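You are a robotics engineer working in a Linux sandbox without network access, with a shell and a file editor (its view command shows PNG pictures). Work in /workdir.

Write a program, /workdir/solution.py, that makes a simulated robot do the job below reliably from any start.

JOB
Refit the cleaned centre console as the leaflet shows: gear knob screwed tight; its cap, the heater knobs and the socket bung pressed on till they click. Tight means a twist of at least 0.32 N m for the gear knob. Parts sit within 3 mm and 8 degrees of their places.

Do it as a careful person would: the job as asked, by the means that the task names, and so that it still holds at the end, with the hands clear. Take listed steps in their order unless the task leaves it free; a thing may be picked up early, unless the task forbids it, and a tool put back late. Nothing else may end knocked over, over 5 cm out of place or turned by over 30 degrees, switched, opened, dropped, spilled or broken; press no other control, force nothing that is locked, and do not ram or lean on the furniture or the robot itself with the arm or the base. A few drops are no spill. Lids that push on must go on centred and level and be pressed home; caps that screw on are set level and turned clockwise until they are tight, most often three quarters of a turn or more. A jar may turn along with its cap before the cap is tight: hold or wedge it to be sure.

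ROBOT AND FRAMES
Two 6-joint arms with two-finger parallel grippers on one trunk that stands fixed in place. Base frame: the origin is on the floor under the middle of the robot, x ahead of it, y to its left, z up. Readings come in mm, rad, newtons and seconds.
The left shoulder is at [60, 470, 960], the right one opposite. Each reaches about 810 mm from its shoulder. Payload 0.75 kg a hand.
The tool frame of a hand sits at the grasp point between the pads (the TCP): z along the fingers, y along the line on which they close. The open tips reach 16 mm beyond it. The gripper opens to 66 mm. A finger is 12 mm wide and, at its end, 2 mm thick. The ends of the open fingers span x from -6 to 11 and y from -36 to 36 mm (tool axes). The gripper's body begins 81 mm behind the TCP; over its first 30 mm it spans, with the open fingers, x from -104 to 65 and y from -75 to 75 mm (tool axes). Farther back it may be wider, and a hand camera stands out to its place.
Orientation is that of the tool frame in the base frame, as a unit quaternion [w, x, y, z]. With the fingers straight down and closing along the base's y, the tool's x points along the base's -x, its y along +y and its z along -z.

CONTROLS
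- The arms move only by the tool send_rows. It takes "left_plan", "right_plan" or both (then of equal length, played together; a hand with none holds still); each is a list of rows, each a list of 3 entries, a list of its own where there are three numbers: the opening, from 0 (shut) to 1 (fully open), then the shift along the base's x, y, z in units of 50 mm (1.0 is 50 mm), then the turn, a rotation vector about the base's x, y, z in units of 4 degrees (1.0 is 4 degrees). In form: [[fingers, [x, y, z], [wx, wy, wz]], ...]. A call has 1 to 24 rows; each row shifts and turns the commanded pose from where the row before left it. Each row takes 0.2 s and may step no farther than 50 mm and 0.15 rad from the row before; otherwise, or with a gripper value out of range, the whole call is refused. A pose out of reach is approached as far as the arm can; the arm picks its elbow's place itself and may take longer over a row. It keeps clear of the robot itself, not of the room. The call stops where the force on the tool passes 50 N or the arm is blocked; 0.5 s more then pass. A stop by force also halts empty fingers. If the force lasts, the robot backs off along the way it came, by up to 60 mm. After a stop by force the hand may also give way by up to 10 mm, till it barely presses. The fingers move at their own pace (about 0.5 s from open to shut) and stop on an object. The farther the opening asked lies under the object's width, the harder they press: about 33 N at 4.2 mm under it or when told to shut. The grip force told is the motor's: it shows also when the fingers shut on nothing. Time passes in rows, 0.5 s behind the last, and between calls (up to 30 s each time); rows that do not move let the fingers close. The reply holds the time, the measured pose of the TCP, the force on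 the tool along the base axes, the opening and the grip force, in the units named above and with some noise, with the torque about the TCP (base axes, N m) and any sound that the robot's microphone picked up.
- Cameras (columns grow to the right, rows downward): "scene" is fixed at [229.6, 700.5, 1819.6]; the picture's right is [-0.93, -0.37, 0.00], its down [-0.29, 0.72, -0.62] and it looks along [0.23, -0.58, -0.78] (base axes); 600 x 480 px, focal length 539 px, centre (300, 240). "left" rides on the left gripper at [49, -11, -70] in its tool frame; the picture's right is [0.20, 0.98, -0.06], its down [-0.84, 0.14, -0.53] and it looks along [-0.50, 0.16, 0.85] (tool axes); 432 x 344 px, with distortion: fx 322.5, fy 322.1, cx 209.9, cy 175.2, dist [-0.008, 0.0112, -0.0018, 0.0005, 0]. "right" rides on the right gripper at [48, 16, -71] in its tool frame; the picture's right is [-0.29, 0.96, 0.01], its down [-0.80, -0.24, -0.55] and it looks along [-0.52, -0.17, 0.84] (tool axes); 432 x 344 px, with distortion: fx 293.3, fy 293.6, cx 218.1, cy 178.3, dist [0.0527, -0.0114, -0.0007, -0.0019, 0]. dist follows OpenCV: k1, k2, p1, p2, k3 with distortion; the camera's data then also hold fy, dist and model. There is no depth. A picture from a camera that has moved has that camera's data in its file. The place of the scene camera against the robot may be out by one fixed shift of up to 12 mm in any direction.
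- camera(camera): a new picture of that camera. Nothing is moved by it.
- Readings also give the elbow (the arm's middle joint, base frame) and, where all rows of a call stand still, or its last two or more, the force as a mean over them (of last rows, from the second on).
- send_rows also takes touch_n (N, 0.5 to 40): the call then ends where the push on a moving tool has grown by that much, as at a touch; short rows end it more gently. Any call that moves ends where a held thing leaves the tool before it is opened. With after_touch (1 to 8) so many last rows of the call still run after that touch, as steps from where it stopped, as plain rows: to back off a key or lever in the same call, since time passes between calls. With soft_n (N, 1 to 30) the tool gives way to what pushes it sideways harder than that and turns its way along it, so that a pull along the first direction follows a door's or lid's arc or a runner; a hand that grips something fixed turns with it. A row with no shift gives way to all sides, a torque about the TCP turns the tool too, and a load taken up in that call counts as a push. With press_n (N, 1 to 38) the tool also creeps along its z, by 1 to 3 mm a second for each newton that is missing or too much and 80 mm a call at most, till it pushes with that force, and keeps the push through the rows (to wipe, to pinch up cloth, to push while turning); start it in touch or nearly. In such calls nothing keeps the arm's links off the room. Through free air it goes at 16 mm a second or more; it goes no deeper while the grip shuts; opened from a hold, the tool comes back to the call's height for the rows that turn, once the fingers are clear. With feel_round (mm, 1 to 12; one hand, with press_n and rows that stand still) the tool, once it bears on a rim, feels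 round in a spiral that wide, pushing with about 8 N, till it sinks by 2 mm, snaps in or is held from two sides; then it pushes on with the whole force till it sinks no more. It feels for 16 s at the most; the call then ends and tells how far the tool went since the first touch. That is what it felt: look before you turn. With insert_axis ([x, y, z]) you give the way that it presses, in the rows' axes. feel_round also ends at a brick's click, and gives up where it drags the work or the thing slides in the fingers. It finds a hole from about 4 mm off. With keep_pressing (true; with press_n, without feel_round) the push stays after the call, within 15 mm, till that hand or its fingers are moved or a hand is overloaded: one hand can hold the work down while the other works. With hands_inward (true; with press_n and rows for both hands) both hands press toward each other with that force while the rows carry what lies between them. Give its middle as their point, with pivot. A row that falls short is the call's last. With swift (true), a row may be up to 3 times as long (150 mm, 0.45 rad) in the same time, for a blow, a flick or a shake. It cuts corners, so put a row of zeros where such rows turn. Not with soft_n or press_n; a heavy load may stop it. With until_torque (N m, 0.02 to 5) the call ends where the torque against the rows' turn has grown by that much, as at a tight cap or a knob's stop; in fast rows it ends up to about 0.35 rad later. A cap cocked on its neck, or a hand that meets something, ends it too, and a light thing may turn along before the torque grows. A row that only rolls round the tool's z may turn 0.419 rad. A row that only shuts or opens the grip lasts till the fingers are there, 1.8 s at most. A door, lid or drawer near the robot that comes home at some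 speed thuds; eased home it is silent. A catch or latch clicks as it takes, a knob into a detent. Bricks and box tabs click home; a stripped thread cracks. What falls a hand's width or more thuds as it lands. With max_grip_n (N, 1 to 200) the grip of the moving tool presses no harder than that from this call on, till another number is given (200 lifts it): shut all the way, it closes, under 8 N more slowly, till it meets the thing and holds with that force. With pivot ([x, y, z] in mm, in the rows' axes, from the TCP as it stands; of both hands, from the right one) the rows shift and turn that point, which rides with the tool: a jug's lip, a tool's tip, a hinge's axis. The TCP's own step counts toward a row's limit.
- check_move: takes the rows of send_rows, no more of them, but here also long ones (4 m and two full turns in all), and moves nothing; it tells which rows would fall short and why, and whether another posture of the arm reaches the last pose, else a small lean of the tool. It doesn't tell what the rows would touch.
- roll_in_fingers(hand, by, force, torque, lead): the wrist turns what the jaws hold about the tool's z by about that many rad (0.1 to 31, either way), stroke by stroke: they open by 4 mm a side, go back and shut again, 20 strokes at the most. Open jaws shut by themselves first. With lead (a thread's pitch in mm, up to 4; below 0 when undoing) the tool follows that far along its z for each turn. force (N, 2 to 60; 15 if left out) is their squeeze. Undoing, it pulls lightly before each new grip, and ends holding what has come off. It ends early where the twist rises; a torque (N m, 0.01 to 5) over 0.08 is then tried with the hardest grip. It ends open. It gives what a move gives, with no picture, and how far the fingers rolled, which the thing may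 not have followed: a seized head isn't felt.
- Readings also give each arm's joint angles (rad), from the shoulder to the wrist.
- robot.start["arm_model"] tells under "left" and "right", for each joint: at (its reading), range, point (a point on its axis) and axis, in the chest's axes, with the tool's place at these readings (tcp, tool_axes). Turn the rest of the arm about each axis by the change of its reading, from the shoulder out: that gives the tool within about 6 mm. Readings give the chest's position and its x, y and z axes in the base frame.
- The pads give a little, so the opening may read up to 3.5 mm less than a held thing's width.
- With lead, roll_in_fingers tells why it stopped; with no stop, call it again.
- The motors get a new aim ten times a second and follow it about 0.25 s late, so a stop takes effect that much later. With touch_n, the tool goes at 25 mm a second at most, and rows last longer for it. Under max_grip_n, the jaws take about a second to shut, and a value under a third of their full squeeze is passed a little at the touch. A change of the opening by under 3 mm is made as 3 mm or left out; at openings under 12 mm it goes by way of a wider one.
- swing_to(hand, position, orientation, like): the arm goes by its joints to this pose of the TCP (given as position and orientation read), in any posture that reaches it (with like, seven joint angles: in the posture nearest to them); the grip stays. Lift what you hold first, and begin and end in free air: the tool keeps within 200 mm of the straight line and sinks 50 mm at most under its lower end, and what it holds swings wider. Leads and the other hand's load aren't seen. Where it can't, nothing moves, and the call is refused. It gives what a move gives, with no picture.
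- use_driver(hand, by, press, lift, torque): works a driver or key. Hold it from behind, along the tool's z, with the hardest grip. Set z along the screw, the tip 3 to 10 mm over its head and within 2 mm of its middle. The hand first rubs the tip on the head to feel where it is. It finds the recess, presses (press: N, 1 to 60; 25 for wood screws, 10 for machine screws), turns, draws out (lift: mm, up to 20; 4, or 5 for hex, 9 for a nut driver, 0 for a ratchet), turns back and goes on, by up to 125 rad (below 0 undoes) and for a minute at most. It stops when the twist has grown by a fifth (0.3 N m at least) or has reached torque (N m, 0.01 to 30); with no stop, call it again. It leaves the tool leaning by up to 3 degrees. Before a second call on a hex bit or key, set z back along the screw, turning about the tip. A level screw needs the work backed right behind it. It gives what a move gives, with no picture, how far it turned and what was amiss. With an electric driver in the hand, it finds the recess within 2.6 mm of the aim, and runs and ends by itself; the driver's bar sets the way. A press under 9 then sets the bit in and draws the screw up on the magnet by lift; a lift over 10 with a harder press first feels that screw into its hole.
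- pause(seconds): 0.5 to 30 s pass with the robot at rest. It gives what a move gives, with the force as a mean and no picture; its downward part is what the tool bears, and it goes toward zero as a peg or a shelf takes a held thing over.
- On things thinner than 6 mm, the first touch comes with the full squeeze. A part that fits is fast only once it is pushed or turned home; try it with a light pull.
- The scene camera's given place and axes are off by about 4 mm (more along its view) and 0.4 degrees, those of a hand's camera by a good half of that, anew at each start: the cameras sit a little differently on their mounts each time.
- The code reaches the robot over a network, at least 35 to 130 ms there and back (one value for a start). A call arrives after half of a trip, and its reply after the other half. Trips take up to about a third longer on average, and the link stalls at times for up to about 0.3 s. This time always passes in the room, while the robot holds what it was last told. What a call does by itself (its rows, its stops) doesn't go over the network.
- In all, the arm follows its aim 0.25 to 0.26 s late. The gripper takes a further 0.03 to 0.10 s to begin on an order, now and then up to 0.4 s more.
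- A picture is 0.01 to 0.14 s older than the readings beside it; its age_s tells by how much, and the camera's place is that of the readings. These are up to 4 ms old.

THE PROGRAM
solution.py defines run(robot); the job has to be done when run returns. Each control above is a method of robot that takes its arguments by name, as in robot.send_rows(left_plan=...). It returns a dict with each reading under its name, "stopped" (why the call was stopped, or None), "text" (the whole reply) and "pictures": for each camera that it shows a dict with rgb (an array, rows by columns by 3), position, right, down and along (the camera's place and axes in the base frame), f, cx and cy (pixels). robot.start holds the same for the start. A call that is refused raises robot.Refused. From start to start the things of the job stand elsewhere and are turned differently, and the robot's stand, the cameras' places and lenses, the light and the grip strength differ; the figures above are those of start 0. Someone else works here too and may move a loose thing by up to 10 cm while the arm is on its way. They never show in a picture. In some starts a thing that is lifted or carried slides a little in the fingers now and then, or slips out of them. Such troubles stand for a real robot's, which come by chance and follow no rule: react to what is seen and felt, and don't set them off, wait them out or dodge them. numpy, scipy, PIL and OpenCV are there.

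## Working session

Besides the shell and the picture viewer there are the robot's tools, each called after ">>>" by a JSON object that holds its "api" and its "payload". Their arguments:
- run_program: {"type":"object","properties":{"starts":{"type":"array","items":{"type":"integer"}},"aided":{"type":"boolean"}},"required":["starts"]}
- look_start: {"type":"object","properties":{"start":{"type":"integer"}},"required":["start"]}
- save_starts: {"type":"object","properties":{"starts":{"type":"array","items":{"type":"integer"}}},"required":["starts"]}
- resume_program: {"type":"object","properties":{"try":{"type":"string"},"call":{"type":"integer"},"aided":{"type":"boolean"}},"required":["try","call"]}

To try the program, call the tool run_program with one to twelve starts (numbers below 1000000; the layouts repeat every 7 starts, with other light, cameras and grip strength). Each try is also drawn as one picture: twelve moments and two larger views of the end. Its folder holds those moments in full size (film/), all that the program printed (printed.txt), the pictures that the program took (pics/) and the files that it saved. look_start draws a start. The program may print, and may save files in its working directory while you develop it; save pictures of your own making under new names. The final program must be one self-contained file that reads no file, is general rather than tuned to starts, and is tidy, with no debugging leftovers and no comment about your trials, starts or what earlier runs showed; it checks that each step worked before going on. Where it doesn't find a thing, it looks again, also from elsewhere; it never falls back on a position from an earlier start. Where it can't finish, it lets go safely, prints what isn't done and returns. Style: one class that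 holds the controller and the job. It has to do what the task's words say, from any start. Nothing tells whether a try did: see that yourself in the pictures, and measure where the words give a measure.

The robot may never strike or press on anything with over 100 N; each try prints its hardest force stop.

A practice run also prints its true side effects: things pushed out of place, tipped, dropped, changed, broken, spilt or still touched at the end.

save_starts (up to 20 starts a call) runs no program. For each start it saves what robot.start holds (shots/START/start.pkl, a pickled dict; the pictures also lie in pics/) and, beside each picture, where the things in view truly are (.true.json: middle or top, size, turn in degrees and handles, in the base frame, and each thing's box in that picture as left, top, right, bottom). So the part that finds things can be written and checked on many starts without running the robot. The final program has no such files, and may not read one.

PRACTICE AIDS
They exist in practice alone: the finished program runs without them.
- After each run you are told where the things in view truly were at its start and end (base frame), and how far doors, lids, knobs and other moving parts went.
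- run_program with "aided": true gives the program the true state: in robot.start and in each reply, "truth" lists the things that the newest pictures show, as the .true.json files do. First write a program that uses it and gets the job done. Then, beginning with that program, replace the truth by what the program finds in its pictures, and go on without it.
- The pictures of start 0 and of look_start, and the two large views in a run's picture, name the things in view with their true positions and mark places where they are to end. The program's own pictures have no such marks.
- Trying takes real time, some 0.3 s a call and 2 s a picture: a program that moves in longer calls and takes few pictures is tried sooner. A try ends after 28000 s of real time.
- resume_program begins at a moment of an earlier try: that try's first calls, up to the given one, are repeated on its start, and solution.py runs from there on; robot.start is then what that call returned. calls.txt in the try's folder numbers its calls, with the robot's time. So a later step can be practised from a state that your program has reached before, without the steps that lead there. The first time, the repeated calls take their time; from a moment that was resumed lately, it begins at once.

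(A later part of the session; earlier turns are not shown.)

```bash
cd /workdir && cat src/m_plan.py src/d_things.py src/e_arm.py
```

```text
    # ------------------------------------------------------------ choosing grips

    def grip(self, kind, heading, lean, short=0, level=None):
        """A way to hold a part: where the fingers bear on it and the tool's pose, in the part's frame, and their gaps."""
        width = kind.widths[round(heading / (90 * DEG) + 1) % len(kind.widths)] * self.scale
        held, loose, firm = (width - 16, width - 30, width + 4) if kind.hollow else (width - 1, width + 13, 0)
        rise = kind.bite if kind.hollow else 5 * np.sin(lean) + kind.bite * np.cos(lean)
        contact = turn_z(heading) @ shift(-short, 0, level or kind.tips * self.scale + rise)
        return Record(contact=contact, pose=contact @ leaning_tool((0, 0, 0), 0, lean) @ shift(-3, 0, kind.bite - 16),
                      held=held, loose=loose, firm=firm, heading=heading, lean=lean)

    def strain(self, hand, poses, balls, blocks, slack=0.0):
        """How awkward some poses of the tool are; infinite if one is out of reach or in something's way."""
        angles = []
        for pose in poses:
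            angles.append(self.angles_for(hand, pose))
            if np.any(angles[-1] < LOWEST_ANGLES - slack) or np.any(angles[-1] > HIGHEST_ANGLES):
                return np.inf
        room = min(self.room(pose, balls, blocks) for pose in poses)
        if room < 0:
            return np.inf
        _, shoulder, elbow, twist, pitch, roll = min(angles, key=lambda a: a[2])
        return (6 * np.exp(-room / 3) + 30 * np.exp((shoulder - HIGHEST_ANGLES[1]) / 0.015)
                + 2 * np.exp((LOWEST_ANGLES[2] - elbow) / 0.12) + 3 * np.exp(-pitch / 0.25) + 0.2 * twist ** 2 + 0.1 * roll ** 2)

    def feasible(self, hand, pose):
        """Whether a hand that holds a part can go to a pose."""
        balls, blocks = gripper_balls(self.gap(hand)), self.obstacles() + [self.bench()]
        return self.strain(hand, [shift(z=3) @ pose], balls, blocks, slack=0.14) < np.inf

    def plan(self, part, start, end, entry=0.0, limit=np.inf):
        """The easiest way, cheaper than a limit, for one hand to bring a part from one pose to another; a round part may be turned."""
        kind, blocks = part.kind, self.obstacles(part) + [self.bench()]
        headings = np.array(kind.flats or range(0, 360, 15)) * DEG
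        spanned = [self.grip(kind, heading, 0).loose < FULL_GAP for heading in headings]
        barred = np.where((kind.round | np.eye(len(headings), dtype=bool)) & spanned, 0, np.inf)
        best, height = Record(cost=limit, hand=None), entry and entry + kind.mouth * self.scale
        for (lean, short), hand in itertools.product(STRETCHES, self.arms):
            toll = 4 * lean ** 2 + 0.2 * short ** 2 + (entry > 0) * (12 * lean ** 4 * (kind.fit == "click") + 3 * short)
            distance = max(norm((pose[:3, 3] - SHOULDERS[hand])[:2]) for pose in (start, end))
            if toll > best.cost or distance > UPPER_ARM + FOREARM + 220 * np.sin(lean) + 20:
                continue
            radial = 0 if kind.flats else bearing(hand, start[:3, 3]) - yaw_of(start)
            grips = [self.grip(kind, radial + heading, lean, short) for heading in headings]
            taking, leaving = np.zeros((2, len(grips)))
            for n, grip in enumerate(grips):
                balls, first, last = gripper_balls(grip.loose), start @ grip.pose, end @ grip.pose
                taking[n] = self.strain(hand, [shift(z=4) @ first, first @ shift(z=-15), first @ shift(z=-30)], balls, blocks)
                leaving[n] = self.strain(hand, [shift(z=4) @ last, shift(z=height + 12) @ last, last @ shift(z=-30)], balls, blocks)
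            costs = toll + taking[:, None] + leaving + barred
            take, leave = np.unravel_index(costs.argmin(), costs.shape)
            if costs.min() < best.cost:
                best = Record(cost=costs.min(), hand=hand, grip=grips[take], entry=entry, height=height,
                              end=end @ turn_z(grips[leave].heading - grips[take].heading))
        return best

    def resting_spots(self, part, hands=SHOULDERS):
        """Free spots of the bench, well apart, that are nearest to these hands."""
        spots = grid((450, 0, self.table), (250, 300), 10)
        spots = spots[block_distances(self.obstacles(part), spots + UP) > norm(part.kind.half) * self.scale + 20]
        spots = spots[depth_inside(self.ground, spots) > norm(part.kind.half) * self.scale + 10]
        chosen = []
        for spot in sorted(spots, key=lambda spot: max(norm(spot - SHOULDERS[hand]) for hand in hands)):
            if all(norm(spot - other) > 35 for other in chosen):
                chosen.append(spot)
        return chosen[:6]

    def landings(self, part, hand):
        """Poses in which a hand may leave a toppled part, with their tolls: upright, or near by with its top outward."""
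        near, spins = self.resting_spots(part, [hand])[::5], np.arange(0, 360, 30 if part.kind.round else 90) * DEG
        for spot, turn in itertools.product(near + self.resting_spots(part)[:1], range(0, 360, 30)):
            yield shift(*spot) @ turn_z(turn * DEG), 0
        for spot, turn, spin in itertools.product(near, (-110, -60, 60, 110), spins):
            yield shift(*spot) @ turn_z(bearing(hand, spot) + turn * DEG) @ self.lying(part.kind, 90 * DEG, spin), 12 + abs(turn) / 10

    def righting(self, part):
        """A move that stands a toppled part on its foot, or else lays it so that the next one can."""
        kind, blocks = part.kind, self.obstacles(part) + [self.bench()]
        level = max(min(kind.tips + kind.bite, kind.height - 7) * self.scale, 7)
        best = Record(cost=np.inf, hand=None)
        for hand in () if kind.hollow else self.arms:
            landings = list(self.landings(part, hand))
            for heading, lean in itertools.product(kind.flats or range(0, 360, 15), range(-180, 180, 6)):
                grip = self.grip(kind, heading * DEG, lean * DEG, level=level)
                balls, way = gripper_balls(grip.loose), np.array([grip.pose, grip.pose @ shift(z=-30)])
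                taking = self.strain(hand, part.pose @ way, balls, blocks) + 10 * (part.pose @ grip.pose)[2, 1] ** 2
                for end, toll in landings if grip.loose < FULL_GAP else ():
                    cost = taking + toll + (taking + toll < best.cost and self.strain(hand, end @ way, balls, blocks))
                    if cost < best.cost:
                        best = Record(cost=cost, hand=hand, grip=grip, entry=0, height=0, end=end)
        return best

    def route(self, part):
        """A part's next move: to its seat, or to a spot where it can be taken anew, mostly by the other hand."""
        if toppled(part.pose):
            return self.righting(part)
        seat = self.on_console(*part.seat[:2], THREAD_START if part.kind.fit == "screw" else part.seat[2])
        entry = part.kind.entry * self.scale
        best = self.plan(part, part.pose, seat, entry)
        limit = best.cost - 2.5
        turns = [0] if part.kind.round else range(-60, 61, 20)
        for spot, turn in itertools.product(self.resting_spots(part) if limit > 1 else [], turns):
            rest = shift(*spot) @ turn_z(yaw_of(seat) + turn * DEG)
            second = self.plan(part, rest, seat, entry, limit)
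            first = self.plan(part, part.pose, rest, 0, limit - second.cost) if second.hand else second
            if first.hand:
                best, limit = first, first.cost + second.cost
        return best
# ---------------------------------------------------------------- the console and its parts
# Sizes are nominal; one common scale is measured at run time. A part's frame is at the middle of its
# foot. The console's is at the middle of its top face, with x from the heater end to the cup end.

DARK, BROWN, MID, LIGHT = 0.1, 0.3, 0.5, 0.8
CONSOLE_HALF = np.array([200.0, 80.0])
CONSOLE_HEIGHT = 45.0
LEVER_X, LEVER_TOP = -35.0, 72.8
THREAD_START, THREAD_END = 68.6, 58.0
HEATER_X, SPINDLE_Y, SPINDLE_TOP = -168.0, 50.0, 11.0
SWITCH_HOLES = [(x, y) for x in (-112.0, 42.0) for y in (42.0, 0.0, -42.0)]
CUP_HOLES = [(105.0, 38.0), (105.0, -38.0)]
COIN_X = 170.0
CHAMFER = 1.25
SNUG, TIGHT, AMPLE = 0.36, 0.55, 0.75  # torques as read, which include about 0.2 N m of the wrist's friction
FIRM_PRESS, HARD_PRESS = 38, 44
POSSIBLE, LIKELY, SURE = 0.48, 0.6, 0.75  # shares of an outline that lie on edges
ON_FOOT, ON_HEAD = 0, 180 * DEG
ASKEW, ODD = spread(0, 0, 4, 11, 11, 0), 0.07  # a toppled part's pose is more in doubt, and it must fit that much better
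COLOUR_NAMES = ("white", "red", "orange", "yellow", "green", "blue")


def make_kind(name, solids, widths, tips, flats=(), sunk=0.0, entry=None, mouth=0.0, fit="loose", bite=4.0, hollow=False,
              side=88):
    """A kind of part.

    widths: where it is held, across x and y; tips: height of the fingertips; flats: the headings (degrees) at which
    the fingers meet flat faces; sunk: how much of it its seat hides; entry: how far above its seat it first meets the
    console; mouth: how far it is over the lever by then; fit: loose, click or screw; bite: how far behind the tips
    the fingers bear on it; hollow: it would squash in a grip, so the fingers spread inside it; side: its tilt (degrees)
    when it lies on its side.
    """
    half = np.max([solid.core + solid.corners[:, 0].max() for solid in solids], axis=0)
    crown = solids[-1]
    top = crown.corners[:, 1].argmax()
    return Record(name=name, solids=solids, widths=widths, tips=tips, flats=flats, sunk=sunk, entry=entry or sunk,
                  mouth=mouth, fit=fit, bite=bite, hollow=hollow, side=side * DEG, half=half, height=crown.corners[top, 1],
                  round=half[0] == half[1], shade=crown.shade[top],
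                  open=crown.corners[-1, 1] < crown.corners[top, 1], face=swept(crown, crown.corners[[top]] - [2, 0])[0],
                  lookalikes=[np.eye(4)] + [turn_z(90 * DEG)] * bool(1 < half.max() / half.min() < 1.5),
                  skin=np.vstack([swept(solid, solid.corners)[:, ::2].reshape(-1, 3) for solid in solids]))


SWITCH = make_kind("switch", [
    make_solid(10.9, 12.9, (0, CHAMFER, DARK), (0.1, CHAMFER, DARK), (0.1, 14.3, DARK), (0, 14.5, DARK)),
    make_solid(9, 11, (0, 14.5, MID), (1.6, 14.5, MID), (2, 15.2, MID), (2, 24.1, MID), (1.73, 25.1, MID), (1, 25.83, MID),
               (0.05, 26.1, MID), (0, 26.1, MID))],
    widths=(22, 26), tips=16, flats=range(0, 360, 90), sunk=14)
BUNG = make_kind("socket bung", [
    make_solid(0, 0, (0, 0, MID), (9.1, 0, MID), (10, 0.9, MID), (10, 15.1, DARK), (12.3, 15.1, DARK), (12.3, 27.7, DARK),
               (10, 30, DARK), (7.6, 30, MID), (4.9, 30, DARK), (0, 30, DARK))],
    widths=(24,), tips=18, sunk=15.4, fit="click")
HEATER_KNOB = make_kind("heater knob", [
    make_solid(0, 0, (0, 0, DARK), (15.6, 0, DARK), (16.8, 1.2, DARK), (17.1, 14.6, LIGHT), (17.1, 18.2, DARK), (14.7, 20, DARK),
               (0, 20, DARK))],
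    widths=(34,), tips=5, entry=SPINDLE_TOP, fit="click")
COIN_HOLDER = make_kind("coin holder", [
    make_solid(11.9, 44.7, (0, 0, BROWN), (2.6, 0, BROWN), (5, 5.2, BROWN), (5, 27.4, BROWN), (4.3, 27.6, BROWN),
               (2.4, 27.6, BROWN), (2.4, 4.2, BROWN), (2, 3.4, BROWN), (1.2, 3, BROWN), (0, 3, BROWN))],
    widths=(34, 100), tips=18, flats=range(0, 360, 90), sunk=16)
CUP_LINER = make_kind("cup liner", [
    make_solid(0, 0, (0, 0, DARK), (27.4, 0, DARK), (29, 1.6, DARK), (29, 44.2, LIGHT), (29, 47.3, DARK), (27.8, 47.4, DARK),
               (26.1, 47.4, DARK), (26.1, 7.4, DARK), (25.6, 6.4, DARK), (24.6, 5.9, DARK), (0, 5.9, DARK))],
    widths=(52,), tips=37, sunk=36, bite=10, hollow=True)
GAITER = make_kind("gaiter", [
    make_solid(39, 35, (0, 0, MID), (2.7, 0, MID), (2.7, 8.4, LIGHT), (0, 8.4, LIGHT), count=30),
    make_solid(0, 0, (0, 8.4, DARK), (34.8, 8.4, DARK), (29.2, 18.5, DARK), (20.5, 32, DARK), (12.8, 40.5, DARK),
               (12.8, 54, DARK), (5.6, 54, DARK), (5.6, 10, DARK), (0, 10, DARK))],
    widths=(25.6,), tips=42, flats=range(15, 360, 30), sunk=6, entry=LEVER_TOP + 6 - 34, mouth=34)
COLLAR = make_kind("collar", [
    make_solid(0, 0, (5.3, 0, MID), (13.9, 0, MID), (15, 1.1, MID), (15, 9.5, LIGHT), (5.3, 9.5, DARK), (5.3, 0, DARK))],
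    widths=(30,), tips=1.5, entry=LEVER_TOP - 48)
GEAR_KNOB = make_kind("gear knob", [
    make_solid(0, 0, (0, 0, DARK), (12.4, 0, DARK), (12.8, 0.4, DARK), (12.8, 8.6, DARK), (19.6, 18.3, DARK), (21.9, 25.5, DARK),
               (22, 35.7, DARK), (20.7, 39.3, DARK), (16.1, 46, DARK), (11.3, 46, DARK), (11.3, 39.3, DARK), (0, 39.3, DARK))],
    widths=(44,), tips=16, entry=LEVER_TOP - THREAD_START, fit="screw", bite=13, side=72)
KNOB_CAP = make_kind("knob cap", [
    make_solid(0, 0, (0, 0, DARK), (8, 0, DARK), (10, 2, DARK), (10, 5.5, MID), (15, 5.5, MID), (15.5, 6, MID),
               (15.5, 13.4, LIGHT), (14.1, 15, LIGHT), (8, 15.1, LIGHT), (0, 15.1, LIGHT))],
    widths=(31,), tips=8, sunk=6, fit="click")
KINDS = (SWITCH, BUNG, HEATER_KNOB, COIN_HOLDER, CUP_LINER, GAITER, COLLAR, GEAR_KNOB, KNOB_CAP)

# The leaflet's steps in their order, each with its parts and their seats on the console.
STEPS = ([(SWITCH, x, y, -SWITCH.sunk) for x, y in SWITCH_HOLES[:3]],
         [(SWITCH, x, y, -SWITCH.sunk) for x, y in SWITCH_HOLES[3:]],
         [(BUNG, HEATER_X, 0, -BUNG.sunk)] + [(HEATER_KNOB, HEATER_X, y, 0) for y in (SPINDLE_Y, -SPINDLE_Y)],
         [(CUP_LINER, x, y, -CUP_LINER.sunk) for x, y in CUP_HOLES] + [(COIN_HOLDER, COIN_X, 0, -COIN_HOLDER.sunk)],
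         [(GAITER, LEVER_X, 0, -GAITER.sunk)],
         [(COLLAR, LEVER_X, 0, GAITER.height - GAITER.sunk)],
         [(GEAR_KNOB, LEVER_X, 0, THREAD_END)],
         [(KNOB_CAP, LEVER_X, 0, THREAD_END + GEAR_KNOB.height - KNOB_CAP.sunk)])

HOLE_EDGES = np.vstack([circle(HEATER_X, 0, 0, 10.3, 24, bright=-1), oblong(COIN_X, 0, 0, 17.75, 50.65, 1.5, 4, bright=-1),
                        oblong(LEVER_X, 0, 0, 43.1, 39.1, 1.5, 4, bright=-1, weight=0.5)]
                       + [oblong(x, y, 0, 11.55, 13.55, 1.5, 3, bright=-1) for x, y in SWITCH_HOLES]
                       + [circle(x, y, 0, 29.35, 48, bright=-1) for x, y in CUP_HOLES])
RIM_EDGES = oblong(0, 0, 0, *CONSOLE_HALF, 14, 5, weight=0.5)
DOT_EDGES = np.vstack([circle(HEATER_X + 21 * np.cos(angle), y + 21 * np.sin(angle), 0.2, 1.2, 4, weight=0.7)
                       for y in (-SPINDLE_Y, SPINDLE_Y) for angle in np.linspace(-25, 205, 8) * DEG])


def console_outline(eye):
    """The edges of the empty console that show from the eye."""
    holes, rim = HOLE_EDGES.copy(), RIM_EDGES.copy()
    near_side = slant(holes, eye)[:, None] > 1
    holes[:, :3] += CHAMFER * np.where(near_side, outward(holes), -UP)
    rim[:, 6] = slant(rim, eye) > 0.1
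    rows = [holes, rim, DOT_EDGES, rod_sides(LEVER_X, 0, 10, 70, 5, eye, weight=0.5)]
    for y in (-SPINDLE_Y, SPINDLE_Y):
        rows += [rod_sides(HEATER_X, y, 3, 10, 3.2, eye, weight=0.5), circle(HEATER_X, y, SPINDLE_TOP, 2.8, 10, bright=1, weight=0.5)]
    return np.vstack(rows)


def rigid(edges):
    return lambda eye: edges


def doubt_of(kind, covariance):
    """The covariance of a part's pose; the yaw of a round one cannot be seen and is left alone."""
    keep = np.array([1, 1, 1, 1, 1, not kind.round])
    return covariance * np.outer(keep, keep)


def scaled(outline, scale):
    return lambda eye: outline(eye / scale) * [scale, scale, scale, 1, 1, 1, 1, 1]


def part_outline(kind, scale, seated=False):
    def outline(eye):
        edges = solids_outline(kind.solids, eye)
        return edges[edges[:, 2] > kind.sunk + 0.4] if seated else edges
    return scaled(outline, scale)


# The leaflet is a board on a stand. Its frame is at the middle of its lower edge, with y up the sheet.
LEAFLET_HALF, LEAFLET_HEIGHT = 216.5, 311.0
LEAFLET_SLOPE = as_pose([0, 0, 0, 60 * DEG, 0, 0])
PLAN_MIDDLE, PLAN_SCALE = np.array([126.8, 43.6]), 0.36
PLAN_SWITCHES = PLAN_MIDDLE + PLAN_SCALE * np.array(SWITCH_HOLES)
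PLAN_RIM = oblong(*PLAN_MIDDLE, 0, *PLAN_SCALE * CONSOLE_HALF, 5, 4, bright=-1)
PLAN_EDGES = np.vstack([PLAN_RIM] + [oblong(x, y, 0, 3.9, 4.6, 1, bright=1, weight=0.5) for x, y in PLAN_SWITCHES])
LEAFLET_EDGES = np.vstack([PLAN_RIM, oblong(0, LEAFLET_HEIGHT / 2, 0, LEAFLET_HALF, LEAFLET_HEIGHT / 2, 0, 14, bright=1),
                           polygon([(-103, 42), (32, 10), (42, 59), (-94, 85)], 5, bright=-1),
                           polygon([(-208, 217), (-119, 198), (-113, 229), (-202, 246)], 5, bright=-1)])


# ---------------------------------------------------------------- the arms

SHOULDERS = {"left": np.array([60.0, 470.0, 960.0]), "right": np.array([60.0, -470.0, 960.0])}
BENCH_MIDDLE = np.array([530.0, 0.0, 740.0])  # only where the first search is centred
ELBOW_AHEAD, UPPER_ARM, FOREARM, HAND = 60.0, 300.0, 300.0, 199.8
LOWEST_ANGLES = np.array([-2.0, -1.2, 0.56, -1.6, 0.1, -2.9])
HIGHEST_ANGLES = np.array([2.0, 1.24, 2.7, 1.6, 2.1, 2.9])
JOINT_PLAY = np.array([4.5, 13.5, 7.5, 2.8, 2.5, 4.2]) / 1000
JOINT_STIFFNESS = np.array([300, 300, 300, 80, 80, 80]) * 1000.0
ARM_WEIGHTS = (14.3, 4.9, 2.2)
FULL_GAP = 66.0
# Ways to reach out: how far the fingers lean, and by how many mm they stop short of a part's middle.
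STRETCHES = [(lean * DEG, short) for lean in np.r_[0:44:4, 44:57:2] for short in range(0, 15 if lean > 50 else 1, 2)]
# Ways in which a part may have moved in the fingers: degrees about the pads and about its axis, and mm downward.
SLIDES = ((0, 0, 0), (0, -8, 0), (0, 8, 0), (0, 0, 10), (-15, 0, 0), (15, 0, 0), (0, 0, 20), (-30, 0, 0), (30, 0, 0))


def arm_frames(hand, angles):
    """The poses of elbow, wrist and tool at these joint angles: waist, shoulder, elbow, forearm roll, wrist pitch and roll."""
    elbow = shift(*SHOULDERS[hand]) @ turn_z(angles[0]) @ turn_y(angles[1]) @ shift(ELBOW_AHEAD, 0, UPPER_ARM) @ turn_y(angles[2])
    wrist = elbow @ shift(z=FOREARM) @ turn_z(angles[3]) @ turn_y(angles[4]) @ turn_z(angles[5])
    return elbow, wrist, wrist @ shift(z=HAND)


def arm_pose(hand, angles):
    return arm_frames(hand, angles)[2]


def joint_give(angles, weights):
    """How far each joint gives under weights (N) that hang at the elbow, the wrist and the tool."""
    energy = [np.array(arm_frames("left", angles + 1e-4 * step))[:, 2, 3] @ weights for step in np.eye(7, 6)]
    return (energy[6] - energy[:6]) / 1e-4 / JOINT_STIFFNESS


def arm_angles(hand, pose):
    """The joint angles for a pose of the tool; out of reach, those of the stretched arm."""
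    wrist = pose[:3, 3] - HAND * pose[:3, 2] - SHOULDERS[hand]
    upper, crank = np.hypot(ELBOW_AHEAD, UPPER_ARM), np.arctan2(ELBOW_AHEAD, UPPER_ARM)
    bend = np.arccos(np.clip((wrist @ wrist - upper ** 2 - FOREARM ** 2) / (2 * upper * FOREARM), -1, 1))
    waist = np.arctan2(wrist[1], wrist[0])
    shoulder = (np.arctan2(norm(wrist[:2]), wrist[2]) - crank
                - np.arctan2(FOREARM * np.sin(bend), upper + FOREARM * np.cos(bend)))
    m = (turn_z(waist) @ turn_y(shoulder + bend + crank)).T @ pose
    return np.array([waist, shoulder, bend + crank, np.arctan2(m[1, 2], m[0, 2]), np.arccos(np.clip(m[2, 2], -1, 1)),
                     np.arctan2(m[2, 1], -m[2, 0])])


def true_pose(hand, angles, errors):
    """Where the tool truly is at read angles; errors: six of the joints, then a shift of the arm's base."""
    return shift(*errors[6:9]) @ arm_pose(hand, angles + errors[:6])


def leaning_tool(point, heading, lean):
    """The tool at a point, fingers down but leaning so that they point towards the heading; they close level."""
    return shift(*point) @ turn_z(heading) @ turn_y(-lean) @ FINGERS_DOWN


def bearing(hand, point):
    return np.arctan2(point[1] - SHOULDERS[hand][1], point[0] - SHOULDERS[hand][0])


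def rows_between(first, second, opening):
    """Rows of allowed length that take the commanded pose from the first to the second."""
    travel = second[:3, 3] - first[:3, 3]
    turn = first[:3, :3] @ as_step(inverse(first) @ second)[3:]
    count = int(max(norm(travel) / 48, norm(turn) / 0.145)) + 1
    return [[float(opening), (travel / (50 * count)).tolist(), (turn / (4 * DEG * count)).tolist()]] * count


def gripper_balls(gap):
    """Balls (middle and radius, in the tool's frame) that stand for the fingers, the camera and the gripper's body."""
    back = np.array([0, 4, 9, 15, 22, 30, 40, 52, 66, 82.0])
    fingers = [np.column_stack([x, side * (gap / 2 + y), 16 - back, 0 * back]) for side in (-1, 1)
               for x in (-1.8 - 0.36 * back, np.minimum(8.1 + 0.21 * back, 26)) for y in (0.1 * back, 2 + 0.44 * back)]
    camera = [(x, y, -73, 10) for x in (40, 55) for y in (-24, -8, 8, 24)]
    body = [(x, y, z, 12) for x in np.linspace(-93, 54, 10) for y in np.linspace(-64, 64, 9) for z in (-92, -112, -132)
            if z == -92 or x in (-93, 54) or abs(y) == 64]
    return np.vstack(fingers + [camera, body])


def block(pose, half, top, corner=0.0):
    """An upright obstacle: a rounded rectangle up to a height."""
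    return np.array([*pose[:2, 3], yaw_of(pose), half[0] - corner, half[1] - corner, corner, top])


def block_distances(blocks, points):
    """How far each point is from the nearest block."""
    x, y, yaw, half_x, half_y, corner, top = np.array(blocks).T[:, :, None]
    dx, dy = points[:, 0] - x, points[:, 1] - y
    along = np.abs(dx * np.cos(yaw) + dy * np.sin(yaw)) - half_x
    across = np.abs(dy * np.cos(yaw) - dx * np.sin(yaw)) - half_y
    aside = np.hypot(np.maximum(along, 0), np.maximum(across, 0)) + np.minimum(np.maximum(along, across), 0) - corner
    above = points[:, 2] - top
    return (np.hypot(np.maximum(aside, 0), np.maximum(above, 0)) + np.minimum(np.maximum(aside, above), 0)).min(0)


# ---------------------------------------------------------------- self-calibration
# The estimate holds, for each arm, nine errors (see true_pose) and six of its camera's mount, then
# the console's x, y, z and yaw and the scale of all things.

ARM_ERRORS = {"left": slice(0, 9), "right": slice(15, 24)}
MOUNT_ERRORS = {"left": slice(9, 15), "right": slice(24, 30)}
ARM_DOUBT = [0.8 * DEG, 0.45 * DEG, 0.45 * DEG, 3 * DEG, 2 * DEG, 3.5 * DEG, 5, 5, 4, 3, 3, 4] + [0.25 * DEG] * 3
FIRST_DOUBT = np.array(2 * ARM_DOUBT + [25, 25, 25, 3 * DEG, 0.06])
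SLIDING = np.diag([0] * 30 + [1, 1, 0, 1 / 150, 0]) ** 2


def console_pose(estimate):
    return shift(*estimate[30:33]) @ turn_z(estimate[33])


def foreseen(sighting, estimate):
    """The pose in which a hand's camera should see its fingers or the console, at the size it was sought."""
    camera = as_pose(estimate[MOUNT_ERRORS[sighting.hand]]) @ sighting.mount
    if sighting.angles is None:
        return inverse(camera)
    pose = inverse(true_pose(sighting.hand, sighting.angles, estimate[ARM_ERRORS[sighting.hand]]) @ camera) @ console_pose(estimate)
    pose[:3, 3] *= sighting.scale / estimate[34]
    return pose


def linearised(sighting, estimate):
    """How far a sighting is from what is foreseen, and how the latter follows the estimate."""
    back = inverse(foreseen(sighting, estimate))
    jacobian = np.zeros((6, len(estimate)))
    for index in np.r_[ARM_ERRORS[sighting.hand], MOUNT_ERRORS[sighting.hand], 30:35]:
        nudged = estimate.copy()
        nudged[index] += 1e-5
        jacobian[:, index] = as_step(back @ foreseen(sighting, nudged)) / 1e-5
    return as_step(back @ sighting.pose), jacobian


def updated(estimate, doubt, sighting, about):
    """One step of a Kalman filter, linearised about a given estimate."""
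    miss, jacobian = linearised(sighting, about)
    doubt = doubt + SLIDING * sighting.slide ** 2
    gain = np.linalg.solve(jacobian @ doubt @ jacobian.T + sighting.noise, jacobian @ doubt).T
    keep = np.eye(len(estimate)) - gain @ jacobian
    return estimate + gain @ (miss - jacobian @ (estimate - about)), keep @ doubt @ keep.T + gain @ sighting.noise @ gain.T
```

```bash
cd /workdir && cat src/n_survey.py; cat dev/dbg.py dev/rep.py dev/slide.py
```

```text
    # ------------------------------------------------------------ finding things

    def viewpoint(self, hand, point, distance, turn=0, lean=-15):
        """A pose from which a hand's camera looks at a point, as steeply as the arm's reach allows."""
        balls, blocks, eye = gripper_balls(FULL_GAP), self.obstacles() + [self.bench(40)], self.mount(hand)[:3, 3]
        for extra, lean in itertools.product((0, 60, 150, 300), range(lean, 46, 3)):
            pose = leaning_tool((0, 0, 0), bearing(hand, point) + turn * DEG, lean * DEG)
            pose[:3, 3] = point - carry(pose, eye + unit([20, 0, 0] - eye) * (distance + extra))
            if self.reaches(hand, pose) and self.room(pose, balls, blocks) > 20:
                return pose
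        return None

    def look_at(self, hand, point, distance, **how):
        pose = self.viewpoint(hand, point, distance, **how)
        if pose is not None:
            self.travel(hand, pose)
        return self.look(hand)

    def overviews(self, first):
        """The given view and then, one by one, views of the bench's middle from both hands."""
        yield first
        for y, (hand, shoulder) in itertools.product((0.4, 0.1), SHOULDERS.items()):
            self.travel(hand, leaning_tool((340, y * shoulder[1], 1070), -np.sign(shoulder[1]) * 1.7 * y, 5 * DEG))
            yield self.look(hand)

    def find_console(self, first):
        """Sets the first estimate of the console's place and of the scale."""
        places = grid(BENCH_MIDDLE + CONSOLE_HEIGHT * UP, (180, 300), 7)
        for view in self.overviews(first):
            for yaw in (-90, 90):
                fits = []
                for size in (0.94, 1.0, 1.06):
                    outline, rests = scaled(console_outline, size), [turn_z((yaw + turn) * DEG) for turn in range(-44, 45, 4)]
                    fits += [(fit_edges(view, outline, inverse(view.pose) @ pose, spread(40, 40, 40, 1, 1, 3), (8, 5, 3, 2)), size)
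                             for pose in best_places([view], outline, rests, places, 3, 2)]
                fit, size = max(fits, key=lambda item: item[0].count * item[0].support)
                if fit.support > 0.62 and fit.seen > 0.4:
                    pose, gain = settled(view, view.pose @ fit.pose @ shift(z=-CONSOLE_HEIGHT * size), BENCH_MIDDLE[2])
                    self.first_estimate[30:] = *pose[:3, 3] + CONSOLE_HEIGHT * size * gain * UP, yaw_of(pose), size * gain
                    self.estimate = self.first_estimate.copy()
                    return
        raise RuntimeError("the console was not found")

    def calibrate(self, hand):
        """Looks at the console from several postures, which tells how the arm's readings are off."""
        end = min((-1, 1), key=lambda side: norm(self.on_console(100 * side)[:3, 3] - SHOULDERS[hand]))
        count = 0
        for x, distance, turn, lean, gap in ((130, 230, 0, 0, 66), (150, 150, 50, 0, 44), (150, 150, -50, 0, 66),
                                             (90, 230, 0, 25, 34), (110, 200, 25, 10, 66), (110, 200, -25, 10, 66)):
            self.arms[hand].gap = gap
            point = self.on_console(end * x)[:3, 3]
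            count += self.sight_console(self.look_at(hand, point, distance if count else 280, turn=turn, lean=lean))
            if count == 4:
                break
        self.arms[hand].gap = FULL_GAP
        if count < 3:
            raise RuntimeError(f"the {hand} hand's camera could not measure the console")

    def place_scene_camera(self, view):
        """Corrects the scene camera's pose so that it sees the console where the hands measured it."""
        fit = best_fit(view, scaled(console_outline, self.scale), [inverse(view.pose) @ self.on_console()],
                       spread(30, 30, 20, 0.5, 0.5, 0.7), 40)
        if fit.support > 0.6:
            view.pose = self.on_console() @ inverse(fit.pose)

    def find_leaflet(self, first):
        """The leaflet's pose and scale; from then on the hands keep clear of it."""
        places = grid(self.on_console(0, 0, -CONSOLE_HEIGHT)[:3, 3] + [250, 0, 0], (230, 330), 7)
        rests = [turn_z(yaw * DEG) @ LEAFLET_SLOPE for yaw in range(-134, -45, 4)]
        for view in self.overviews(first):
            fit = max((fit_edges(view, rigid(LEAFLET_EDGES), inverse(view.pose) @ pose, spread(30, 30, 30, 1.5, 3, 2), (8, 6, 4, 2))
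                       for pose in best_places([view], rigid(LEAFLET_EDGES), rests, places, 3, 4)), key=lambda f: f.count)
            if fit.support > 0.6 and fit.seen > 0.4:
                pose, size = settled(view, view.pose @ fit.pose, self.table)
                for up in range(0, int(LEAFLET_HEIGHT * size), 25):
                    foot = shift(*carry(pose, (0, up, 0))) @ turn_z(yaw_of(pose))
                    self.fixtures.append(block(foot @ shift(y=30), (LEAFLET_HALF * size + 3, 30), foot[2, 3] + 20))
                self.screens.append(carry(pose, LEAFLET_EDGES[:, :3] * size))
                return pose, size
        raise RuntimeError("the leaflet was not found")

    def nearer_hands(self, point):
        return sorted(self.arms, key=lambda hand: norm(point - SHOULDERS[hand]))

    def read_leaflet(self, leaflet, size):
        """The colours that the leaflet's view from above shows in the switch holes."""
        middle = shift(*PLAN_MIDDLE * size)
        point, doubt = (leaflet @ middle)[:3, 3], adjoint(middle) @ spread(15, 15, 15, 2, 2, 2) @ adjoint(middle).T
        faces = size * np.array([oblong(x, y, 0, 2.9, 3.5, 0, 1)[:, :3] for x, y in PLAN_SWITCHES])
        for hand, (distance, turn) in itertools.product(self.nearer_hands(point), ((170, 0), (220, -15), (280, 15))):
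            view = self.look_at(hand, point, distance, turn=turn, lean=21)
            poses = [inverse(view.pose) @ leaflet @ shift(z=depth) for depth in (0, -10, 10, -20, 20)]
            fit = best_fit(view, scaled(rigid(PLAN_EDGES), size), poses, doubt, 60, 4)
            pixels = project(view, carry(fit.pose, faces))
            if fit.support > 0.65 and usable(view, pixels).all():
                return np.median(sample(view.rgb, pixels), axis=1)
        raise RuntimeError("the leaflet could not be read")

    def bench_places(self, pitch):
        """Points of the bench round the console where nothing is known to stand."""
        places = carry(self.on_console(z=-CONSOLE_HEIGHT), grid((0, 40, 0), (560, 300), pitch))
        reach = np.min([norm((places - shoulder)[:, :2], axis=1) for shoulder in SHOULDERS.values()], axis=0)
        return places[(reach < 790) & (places[:, 0] > 220) & (block_distances(self.obstacles(), places + UP) > 8 + pitch / 2)]

    def scan(self, hand, point, distance=300, **how):
        """A look round a point, without the leaflet and, unless a part may lie on it, the console; notes bare bench."""
        view = self.look_at(hand, point, distance, **how)
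        view.range = 560
        rim = carry(self.on_console(), RIM_EDGES[:, :3] * self.scale)
        body = np.vstack([rim, rim - CONSOLE_HEIGHT * self.scale * UP])
        for screen in self.screens + [body] * (not any(part.lost and part.upset for part in self.parts)):
            blot(view, view.free, carry(inverse(view.pose), screen), 2)
        red, green, blue = np.moveaxis(view.soft / self.grey(hand), 2, 0)
        places, bare = self.bench_places(10), (green > 0.5) & (green > 0.88 * np.maximum(red, blue))
        self.ground = np.unique(np.vstack([self.ground, places[margins(view, places, [bare])[0] > 10]]), axis=0)
        return view

    def rate(self, views, kind, pose):
        """A thing of some kind near a pose: where exactly it stands, its colour and how well it fits the views."""
        outline, doubt = part_outline(kind, self.scale), doubt_of(kind, spread(4, 4, 1.5, 0.3, 0.3, 8) + toppled(pose) * ASKEW)
        starts = [pose @ turn_z(turn * DEG) for turn in ([0] if kind.round else (0, -5, 5))] + scatter(pose, doubt, 12 * toppled(pose))
        thing, fits = Record(kind=kind, pose=pose, colour=np.zeros(3), score=0), []
        for view in views:
            poses = [inverse(view.pose) @ start for start in starts]
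            if usable(view, project(view, poses[0][:3, 3])) and norm(poses[0][:3, 3]) < view.range:
                fits.append((view, best_fit(view, outline, poses, doubt, *((12, 2) if toppled(pose) else (6, 1)), reaches=(4, 2))))
        weights = np.array([fit.seen * (fit.seen > 0.5) * (300 / norm(fit.pose[:3, 3])) ** 2 for _, fit in fits])
        supports = weights * [fit.support for _, fit in fits]
        if supports.any():
            view, fit = fits[supports.argmax()]
            thing.pose = view.pose @ fit.pose if toppled(pose) else upright(view.pose @ fit.pose)
            thing.score = supports.sum() / (weights.sum() + 0.08) - ODD * toppled(pose)
            thing.colour = np.average([self.colour(view, kind, fit.pose) for view, fit in fits], axis=0, weights=supports)
        return thing

    def candidates(self, views, kind, places, count, upset):
        """The likeliest things of one kind among some places; upset ones may lie any way up."""
        flat = [0] if kind.round else np.arange(-82.5, 90, 15)
        fallen = [(ON_HEAD, flat)] + [(kind.side, range(first, first + 40, 10)) for first in range(0, 360, 40)]
        for tilt, turns in [(ON_FOOT, flat)] + fallen * upset:
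            rests = [turn_z(yaw_of(self.on_console()) + turn * DEG) @ self.lying(kind, tilt) for turn in turns]
            for pose in best_places(views, part_outline(kind, self.scale), rests, places, *((3, 3) if tilt else (2, count))):
                yield from (self.rate(views, kind, pose @ turn) for turn in kind.lookalikes)

    def share(self, parts, things):
        """Pairs of a part and a thing that may be it, each at a spot of its own, such that they match best in all."""
        things, spots = sorted(things, key=lambda thing: -thing.score), {}
        for thing in things:
            spots.setdefault(next(n for n, other in enumerate(things) if self.overlap(thing, other)), []).append(thing)
        choices = [[next((thing for thing in spot if self.may_be(part, thing)), Record(score=0)) for spot in spots.values()]
                   for part in parts]
        gains = np.array([[max(thing.score - POSSIBLE, 0) for thing in row] for row in choices])
        return [(parts[row], choices[row][column]) for row, column in zip(*linear_sum_assignment(-gains)) if gains[row, column]]

    def identify(self, views):
        """Finds lost parts in some views, with a closer look at those in doubt."""
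        bench, lost, things = self.bench_places(3.5), [part for part in self.parts if part.lost], []
        deck = np.vstack([carry(self.on_console(z=z), grid((0, 0, 0), CONSOLE_HALF * self.scale, 4)) for z in (0, 12)])
        deck, depth = deck[block_distances(self.obstacles(), deck + 6 * UP) > 5], depth_inside(self.ground, bench)
        for kind in KINDS:
            upset = [part.upset for part in lost if part.kind is kind]
            places = np.vstack([bench[depth > -80], deck]) if any(upset) else bench[depth > -5]
            places = places[busy(views, places + kind.height * UP, kind.half.max() + 6)] if upset else []
            if len(places):
                things += self.candidates(views, kind, places, 2 * len(upset) + 5, any(upset))
        checked = []
        while doubtful := [thing for _, thing in self.share(lost, things) if thing.score < SURE and id(thing) not in checked]:
            point = doubtful[0].pose[:3, 3]
            views = views + [self.scan(self.nearer_hands(point)[0], point, 200)]
            for thing in [thing for thing in things if self.overlap(thing, doubtful[0])]:
                vars(thing).update(vars(self.rate(views, thing.kind, thing.pose)))
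                checked.append(id(thing))
        for part, thing in self.share(lost, [thing for thing in things if thing.score > LIKELY]):
            part.pose, part.lost = thing.pose, False
            part.colour = thing.colour if part.colour is None else part.colour

    def search_bench(self):
        """Looks over the whole bench round the console, then again from other sides, till no part is missing."""
        for turn in (0, 30, -30):
            views = []
            for hand in self.arms:
                unseen = np.array([place for place in self.bench_places(35) if self.nearer_hands(place)[0] == hand])
                while len(unseen):
                    distances = norm(unseen[:, None] - unseen, axis=2)
                    best = np.maximum(120 - distances, 0).sum(1).argmax()
                    views.append(self.scan(hand, unseen[best], turn=turn))
                    unseen = unseen[(margins(views[-1], unseen + 15 * UP, [True])[0] < 15) & (distances[best] > 60)]
            self.identify(views)
            if not any(part.lost for part in self.parts):
                return

    def search(self, part):
        """Looks for a part that is not where it was: near by at first, then everywhere."""
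        point, views = np.array([*part.pose[:2, 3], self.table]), []
        hand = self.nearer_hands(point)[0]
        for offsets in ([(0, 0)], [(0, 70), (70, 0), (0, -70), (-70, 0)]):
            views += [self.scan(hand, point + (x, y, 0)) for x, y in offsets]
            self.identify(views)
            if not part.lost:
                return
        part.upset = True
        self.search_bench()
        if part.lost:
            raise RuntimeError(f"the {part.name} was not found")

    def survey(self):
        """Calibrates the arms, finds all parts and reads where the switches go."""
        for hand in self.arms:
            self.park(hand)
        overview = make_view(self.robot.camera(camera="scene")["pictures"]["scene"])
        self.find_console(overview)
        for hand in self.arms:
            self.calibrate(hand)
        self.place_scene_camera(overview)
        wanted = self.read_leaflet(*self.find_leaflet(overview))
        self.parts = [Record(step=step, name=kind.name, kind=kind, seat=seat, pose=self.on_console(), colour=None, lost=True,
                             upset=False, fitted=False) for step, parts in enumerate(STEPS) for kind, *seat in parts]
        self.search_bench()
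        switches = self.parts[:len(wanted)]
        if any(switch.lost for switch in switches):
            raise RuntimeError("not all switches were found")
        for name, hole, index in zip(COLOUR_NAMES, colour_order(wanted), colour_order([switch.colour for switch in switches])):
            self.parts[hole] = switches[index]
            switches[index].name, switches[index].seat[:2] = name + " switch", SWITCH_HOLES[hole]
import pickle, time, traceback, sys
np.set_printoptions(precision=1, suppress=True, linewidth=200)
TRACE = []; CAP = 2400
def say(*a): TRACE.append(' '.join(str(x) for x in a))
class Tap:
    """records all calls for replay"""
    def __init__(s, robot): s.r = robot; s.start = robot.start; s.Refused = robot.Refused; s.log = [('start', {}, robot.start)]
    def __getattr__(s, name):
        def call(**kw):
            assert len(s.log) < CAP
            rep = getattr(s.r, name)(**kw); s.log.append((name, kw, rep))
            if name != 'camera' and (rep['stopped'] or rep.get('heard')): say('      !', len(s.log) - 1, str(rep['stopped']).replace('stopped in row', '').replace('the force on the tool passed its limit at', 'F')[:60], rep.get('heard'))
            return rep
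        return call
def overlay(view, fits, name, scale=1.5):
    im = np.ascontiguousarray(cv2.resize((255 * (view.rgb / 255) ** .7).astype('u1'), None, fx=scale, fy=scale, interpolation=cv2.INTER_CUBIC))
    for f in fits:
        if not f.count: continue
        for u, c in zip(project(view, carry(f.pose, f.edges[:, :3])), f.on_edge):
            cv2.circle(im, tuple(np.int32(((u + .5) * scale - .5) * 16).tolist()), 16, (0, 255, 0) if c > .5 else (255, 0, 0), -1, 16, 4)
    cv2.imwrite(name + '.jpg', im[::-1, ::-1, ::-1])
def st6(T): return as_step(T) / [1, 1, 1, DEG, DEG, DEG]
STATES = {}; FITS = []
def keep(J): STATES[len(J.robot.log) - 1] = pickle.dumps({k: v for k, v in vars(J).items() if k not in ('robot', 'readings')} | {'readings': {k: v for k, v in J.readings.items() if k != 'pictures'}})
def restore(J, folder, n):
    vars(J).update(pickle.loads(pickle.load(open(f'/workdir/runs/{folder}/states.pkl', 'rb'))[n]))
    for p in J.parts: p.kind = [k for k in KINDS if k.name == p.kind.name][0]
_fe = fit_edges
def fit_edges(view, *a, **k):
    f = _fe(view, *a, **k); FITS.append((view, f)); del FITS[:-12]; return f
def hook(name):
    def deco(fn):
        orig = getattr(ConsoleFitter, name); setattr(ConsoleFitter, name, lambda J, *a, **k: fn(J, lambda: orig(J, *a, **k), *a, **k))
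    return deco
N = lambda J: len(J.robot.log) - 1
def truth_of(J, part, pose, frame=None):
    T = [t for n, k, r in J.robot.log[-1:] for t in r.get('truth', []) if t['name'] == {'gaiter': 'gear gaiter', 'collar': 'gaiter collar'}.get(part.name, part.name)]
    C = [t for n, k, r in J.robot.log for t in r.get('truth', []) if t['name'] == 'centre console']
    if not T or not C: return ''
    t = min(T, key=lambda t: norm(t['centre'] - pose[:3, 3])); c = C[-1]
    W = J.on_console() @ inverse(shift(*c['centre'][:2], c['foot_top_z'][0] + 45 * c['size'][0] / 400) @ turn_z(c['yaw'] * DEG))
    return 'TRUE-est %s tilt %s' % ((carry(W, t['centre']) - carry(pose, UP * part.kind.height * J.scale / 2)) @ (np.eye(3) if frame is None else (pose @ frame)[:3, :3]), t['tilt'])
def shown(J, tag):
    if not FITS: return ''
    v, f = max(FITS, key=lambda vf: vf[1].support); overlay(v, [f], 'o%04d%s' % (N(J), tag)); return ' '.join('%.2f' % f.support for v, f in FITS[-6:]) + ' seen %.2f' % f.seen
@hook('survey')
def _(J, go):
    t = time.time(); go(); say('survey', N(J), J.estimate[30:33], 'k %.3f' % J.scale, '%.0fs' % (time.time() - t))
    for p in J.parts: say('  ', p.name, p.lost, p.pose[:3, 3], '%.0f' % (yaw_of(p.pose) / DEG), None if p.colour is None else (p.colour * 100).astype(int))
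@hook('candidates')
def _(J, go, views, kind, places, count, upset):
    r = list(go()); say('    cand', len(views), kind.name, len(places), ' '.join('%.2f' % t.score + upset * ('@%s/%.0f' % (t.pose[:3, 3].astype(int), lean_of(t.pose) / DEG)) for t in sorted(r, key=lambda t: -t.score)[:count // 2 - 1 + upset])); return r
@hook('fit_part')
def _(J, go, part): keep(J); say('PART', part.name, N(J), 'clock', J.readings['clock']); return go()
@hook('screw')
def _(J, go, *a): keep(J); say('  screw', N(J)); return go()
@hook('search')
def _(J, go, part):
    keep(J); say('  SEARCH', N(J), part.pose[:3, 3]); go(); say('  found', N(J), part.pose[:3, 3], 'tilt %.0f' % (lean_of(part.pose) / DEG), truth_of(J, part, part.pose))
@hook('route')
def _(J, go, part):
    t = time.time(); m = go()
    if not m.hand: say('NOTE noroute'); return m
    say('  route', N(J), m.hand, 'lean %.0f cost %.1f' % (m.grip.lean / DEG, m.cost), 'entry %.1f' % m.entry, m.end[:3, 3], '%.1fs' % (time.time() - t)); return m
@hook('measure')
def _(J, go, view, part, *a, **k):
    keep(J); FITS.clear(); b = part.pose; r = go(); say('    measure', N(J), r, st6(inverse(b) @ part.pose), shown(J, 'm'), truth_of(J, part, part.pose)); return r
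@hook('check_hold')
def _(J, go, h):
    keep(J); FITS.clear(); arm = J.arms[h]; b = arm.hold; r = go(); c = arm.grip.contact
    say('    hold', N(J), bool(r), st6(inverse(b @ c) @ arm.hold @ c), shown(J, 'h'), 'gap %.1f/%.1f' % (J.gap(h), arm.grip.held), truth_of(J, arm.part, J.tool(h) @ arm.hold)); return r
@hook('sight_console')
def _(J, go, view):
    FITS.clear(); b = inverse(J.on_console()) @ J.tool(view.hand); r = go(); f = max((f for v, f in FITS), key=lambda f: f.count)
    say('    console', N(J), r, (inverse(J.on_console()) @ J.tool(view.hand) - b)[:3, 3], 'sup %.2f n %d' % (f.support, f.count), 'SLID' * bool(r and J.sightings[-1].slide > 1)); FITS.clear(); return r
@hook('inspect')
def _(J, go, h, part):
    keep(J); r = go(); say('    inspect', N(J), '%.1f' % r, (inverse(J.on_console(*part.seat)) @ part.pose)[:3, 3], 'lean %.0f' % (lean_of(part.pose) / DEG), shown(J, 'i'), truth_of(J, part, part.pose)); return r
@hook('creep')
def _(J, go, h, goal, way, point=(0, 0, 12), **k):
    n = N(J); r = go(); a, s = J.miss(h, goal, way, point); say('    creep', N(J), r, N(J) - n, '%.1f' % a, s); return r
@hook('sink')
def _(J, go, h, goal, point, *a, **k):
    n = N(J); r = go(); a, s = J.miss(h, goal, -UP, point); say('    sink', N(J), N(J) - n, 'left %.1f' % a, s[:2], np.round(J.readings[h + '_force'])); return r
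@hook('insert')
def _(J, go, h, goal, entry):
    a = J.arms[h]; e = truth_of(J, a.part, J.tool(h) @ a.hold, a.grip.contact) if J.robot.log[-1][0] == 'camera' else ''
    if entry and e: say('    BIAS', a.part.kind.name, h, '%.0f' % (a.grip.lean / DEG), e)
    r = go(); say('    insert', N(J), 'left %.1f' % r); return r
@hook('press_home')
def _(J, go, h, *a): z = J.tool(h)[2, 3]; r = go(); say('    press', N(J), 'dz %.1f' % (J.tool(h)[2, 3] - z), np.round(J.readings[h + '_force'])); return r
@hook('stroke')
def _(J, go, h, knob, *a):
    keep(J); b = J.tool(h); n = N(J); r = go()
    say('    turn', N(J), '%.0f' % (yaw_of(J.tool(h) @ inverse(b)) / DEG), (inverse(J.on_console(LEVER_X)) @ knob.pose)[:3, 3] / J.scale, np.round(J.readings[h + '_force']), [int(100 * e[2][h + '_ft_torque'][2]) for e in J.robot.log[n + 1:]], J.gap(h)); return r
def main(J, robot): J.refit()
def run(robot):
    robot = Tap(robot); fresh = 'left' in robot.start['pictures'] and 'right' in robot.start['pictures']
    J = ConsoleFitter(robot) if fresh else object.__new__(ConsoleFitter); J.robot = robot; t = time.time()
    try: main(J, robot)
    except Exception: traceback.print_exc(file=sys.stdout)
    print('real %.0fs' % (time.time() - t))
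    pickle.dump(robot.log, open('log.pkl', 'wb')); pickle.dump(STATES, open('states.pkl', 'wb')); open('trace.txt', 'w').write('\n'.join(TRACE) + '\n')
@hook('put_back')
def _(J, go, *a): keep(J); say('NOTE putback%d' % N(J)); return go()
@hook('set_aside')
def _(J, go, p, *a): say('NOTE aside', p.name); return go()
"""helpers to go through a recorded try offline"""
import sys,pickle,time,glob
sys.path[:0]=['/workdir','/workdir/dev']
from solution import *
import solution as S
from mont import mont
from lib import draw, gn
class Replay:
    def __init__(s,folder):
        s.folder=folder; s.log=pickle.load(open(f'/workdir/runs/{folder}/log.pkl','rb')); s.states=pickle.load(open(f'/workdir/runs/{folder}/states.pkl','rb'))
        s.trace=open(f'/workdir/runs/{folder}/trace.txt').read().split('\n')
    def at(s,n,after=False):
        """the controller as kept last before (or first after) call n, with the readings of call n"""
        J=object.__new__(ConsoleFitter); ks=sorted(s.states)
        k=min([k for k in ks if k>=n] or ks[-1:]) if after else max([k for k in ks if k<=n] or ks[:1])
        vars(J).update(pickle.loads(s.states[k]))
        for p in J.parts: p.kind=[k for k in KINDS if k.name==p.kind.name][0]
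        for _,_,r in s.log[max(0,n-8):n+1]: J.readings.update(r)
        J.robot=Record(log=s.log[:n+1],camera=lambda camera: s.log[n][2]); return J
    def view(s,n,after=False):
        J=s.at(n,after); return J,J.look(s.log[n][1]['camera'])
class Player:
    def __init__(s,log,n): s.all=log; s.log=log[:n+1]
    def __getattr__(s,name):
        def call(**kw):
            e=s.all[len(s.log)]; assert e[0]==name,(len(s.log),e[0],name); s.log.append(e); return e[2]
        return call
def steps(f,a,b,h,name=None):
    R=f if isinstance(f,Replay) else Replay(f); J=R.at(a)
    for n in range(a,b+1):
        k,kw,r=R.log[n]; J.readings.update(r)
        if k=='camera':
            print(n,'cam',[(np.round(t['centre'],1).tolist(),t['tilt']) for t in r.get('truth',[]) if t['name']==name]); continue
        p=kw.get(h+'_plan')
        if p: print(n,len(p),'%.0f'%(66*p[-1][0]),np.sum([x[1] for x in p],0)*50,carry(J.tool(h),[3,0,12]),np.round(r[h+'_force']),r[h+'_finger_gap'],r.get('heard',''))
def joints(R,a,b,h):
    """command less reading less sag, in mrad, for each call from a kept state on"""
    J=R.at(a); C=J.arms[h].command.copy(); last=J.angles(h)
    for n in range(a+1,b+1):
        k,kw,r=R.log[n]; J.readings.update(r); p=kw.get(h+'_plan')
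        if not p: continue
        for x in p: C[:3,3]+=np.array(x[1])*50; C[:3,:3]=Rotation.from_rotvec(np.array(x[2])*4*DEG).as_matrix()@C[:3,:3]
        q=J.angles(h); print(n,len(p),'dq',np.round((q-last)*1000).astype(int),'err',np.round((arm_angles(h,C)-q+joint_give(q,ARM_WEIGHTS))*1000).astype(int),carry(J.tool(h),[3,0,3]).round(1),np.round(r[h+'_force']).astype(int),r[h+'_finger_gap']); last=q
import sys,pickle,numpy as np
for f in sys.argv[1:]:
    log=pickle.load(open(f'/workdir/runs/{f}/log.pkl','rb')); P=[(int(l.split()[-3]),' '.join(l.split()[1:-3])) for l in open(f'/workdir/runs/{f}/trace.txt') if l.startswith('PART')]
    C=[(n,np.r_[t['centre'][:2],t['yaw']]) for n,e in enumerate(log) for t in e[2].get('truth',[]) if t['name']=='centre console']
    at=lambda n:[c for k,c in C if k<=n][-1]; out=[]
    for (a,name),(b,_) in zip(P,P[1:]+[(9999,0)]):
        d=at(b)-at(a)
        if np.linalg.norm(d)>3: out.append('%s %s'%(name,d.astype(int).tolist()))
    print(f,(C[-1][1]-C[0][1]).astype(int).tolist(),'; '.join(out))
```

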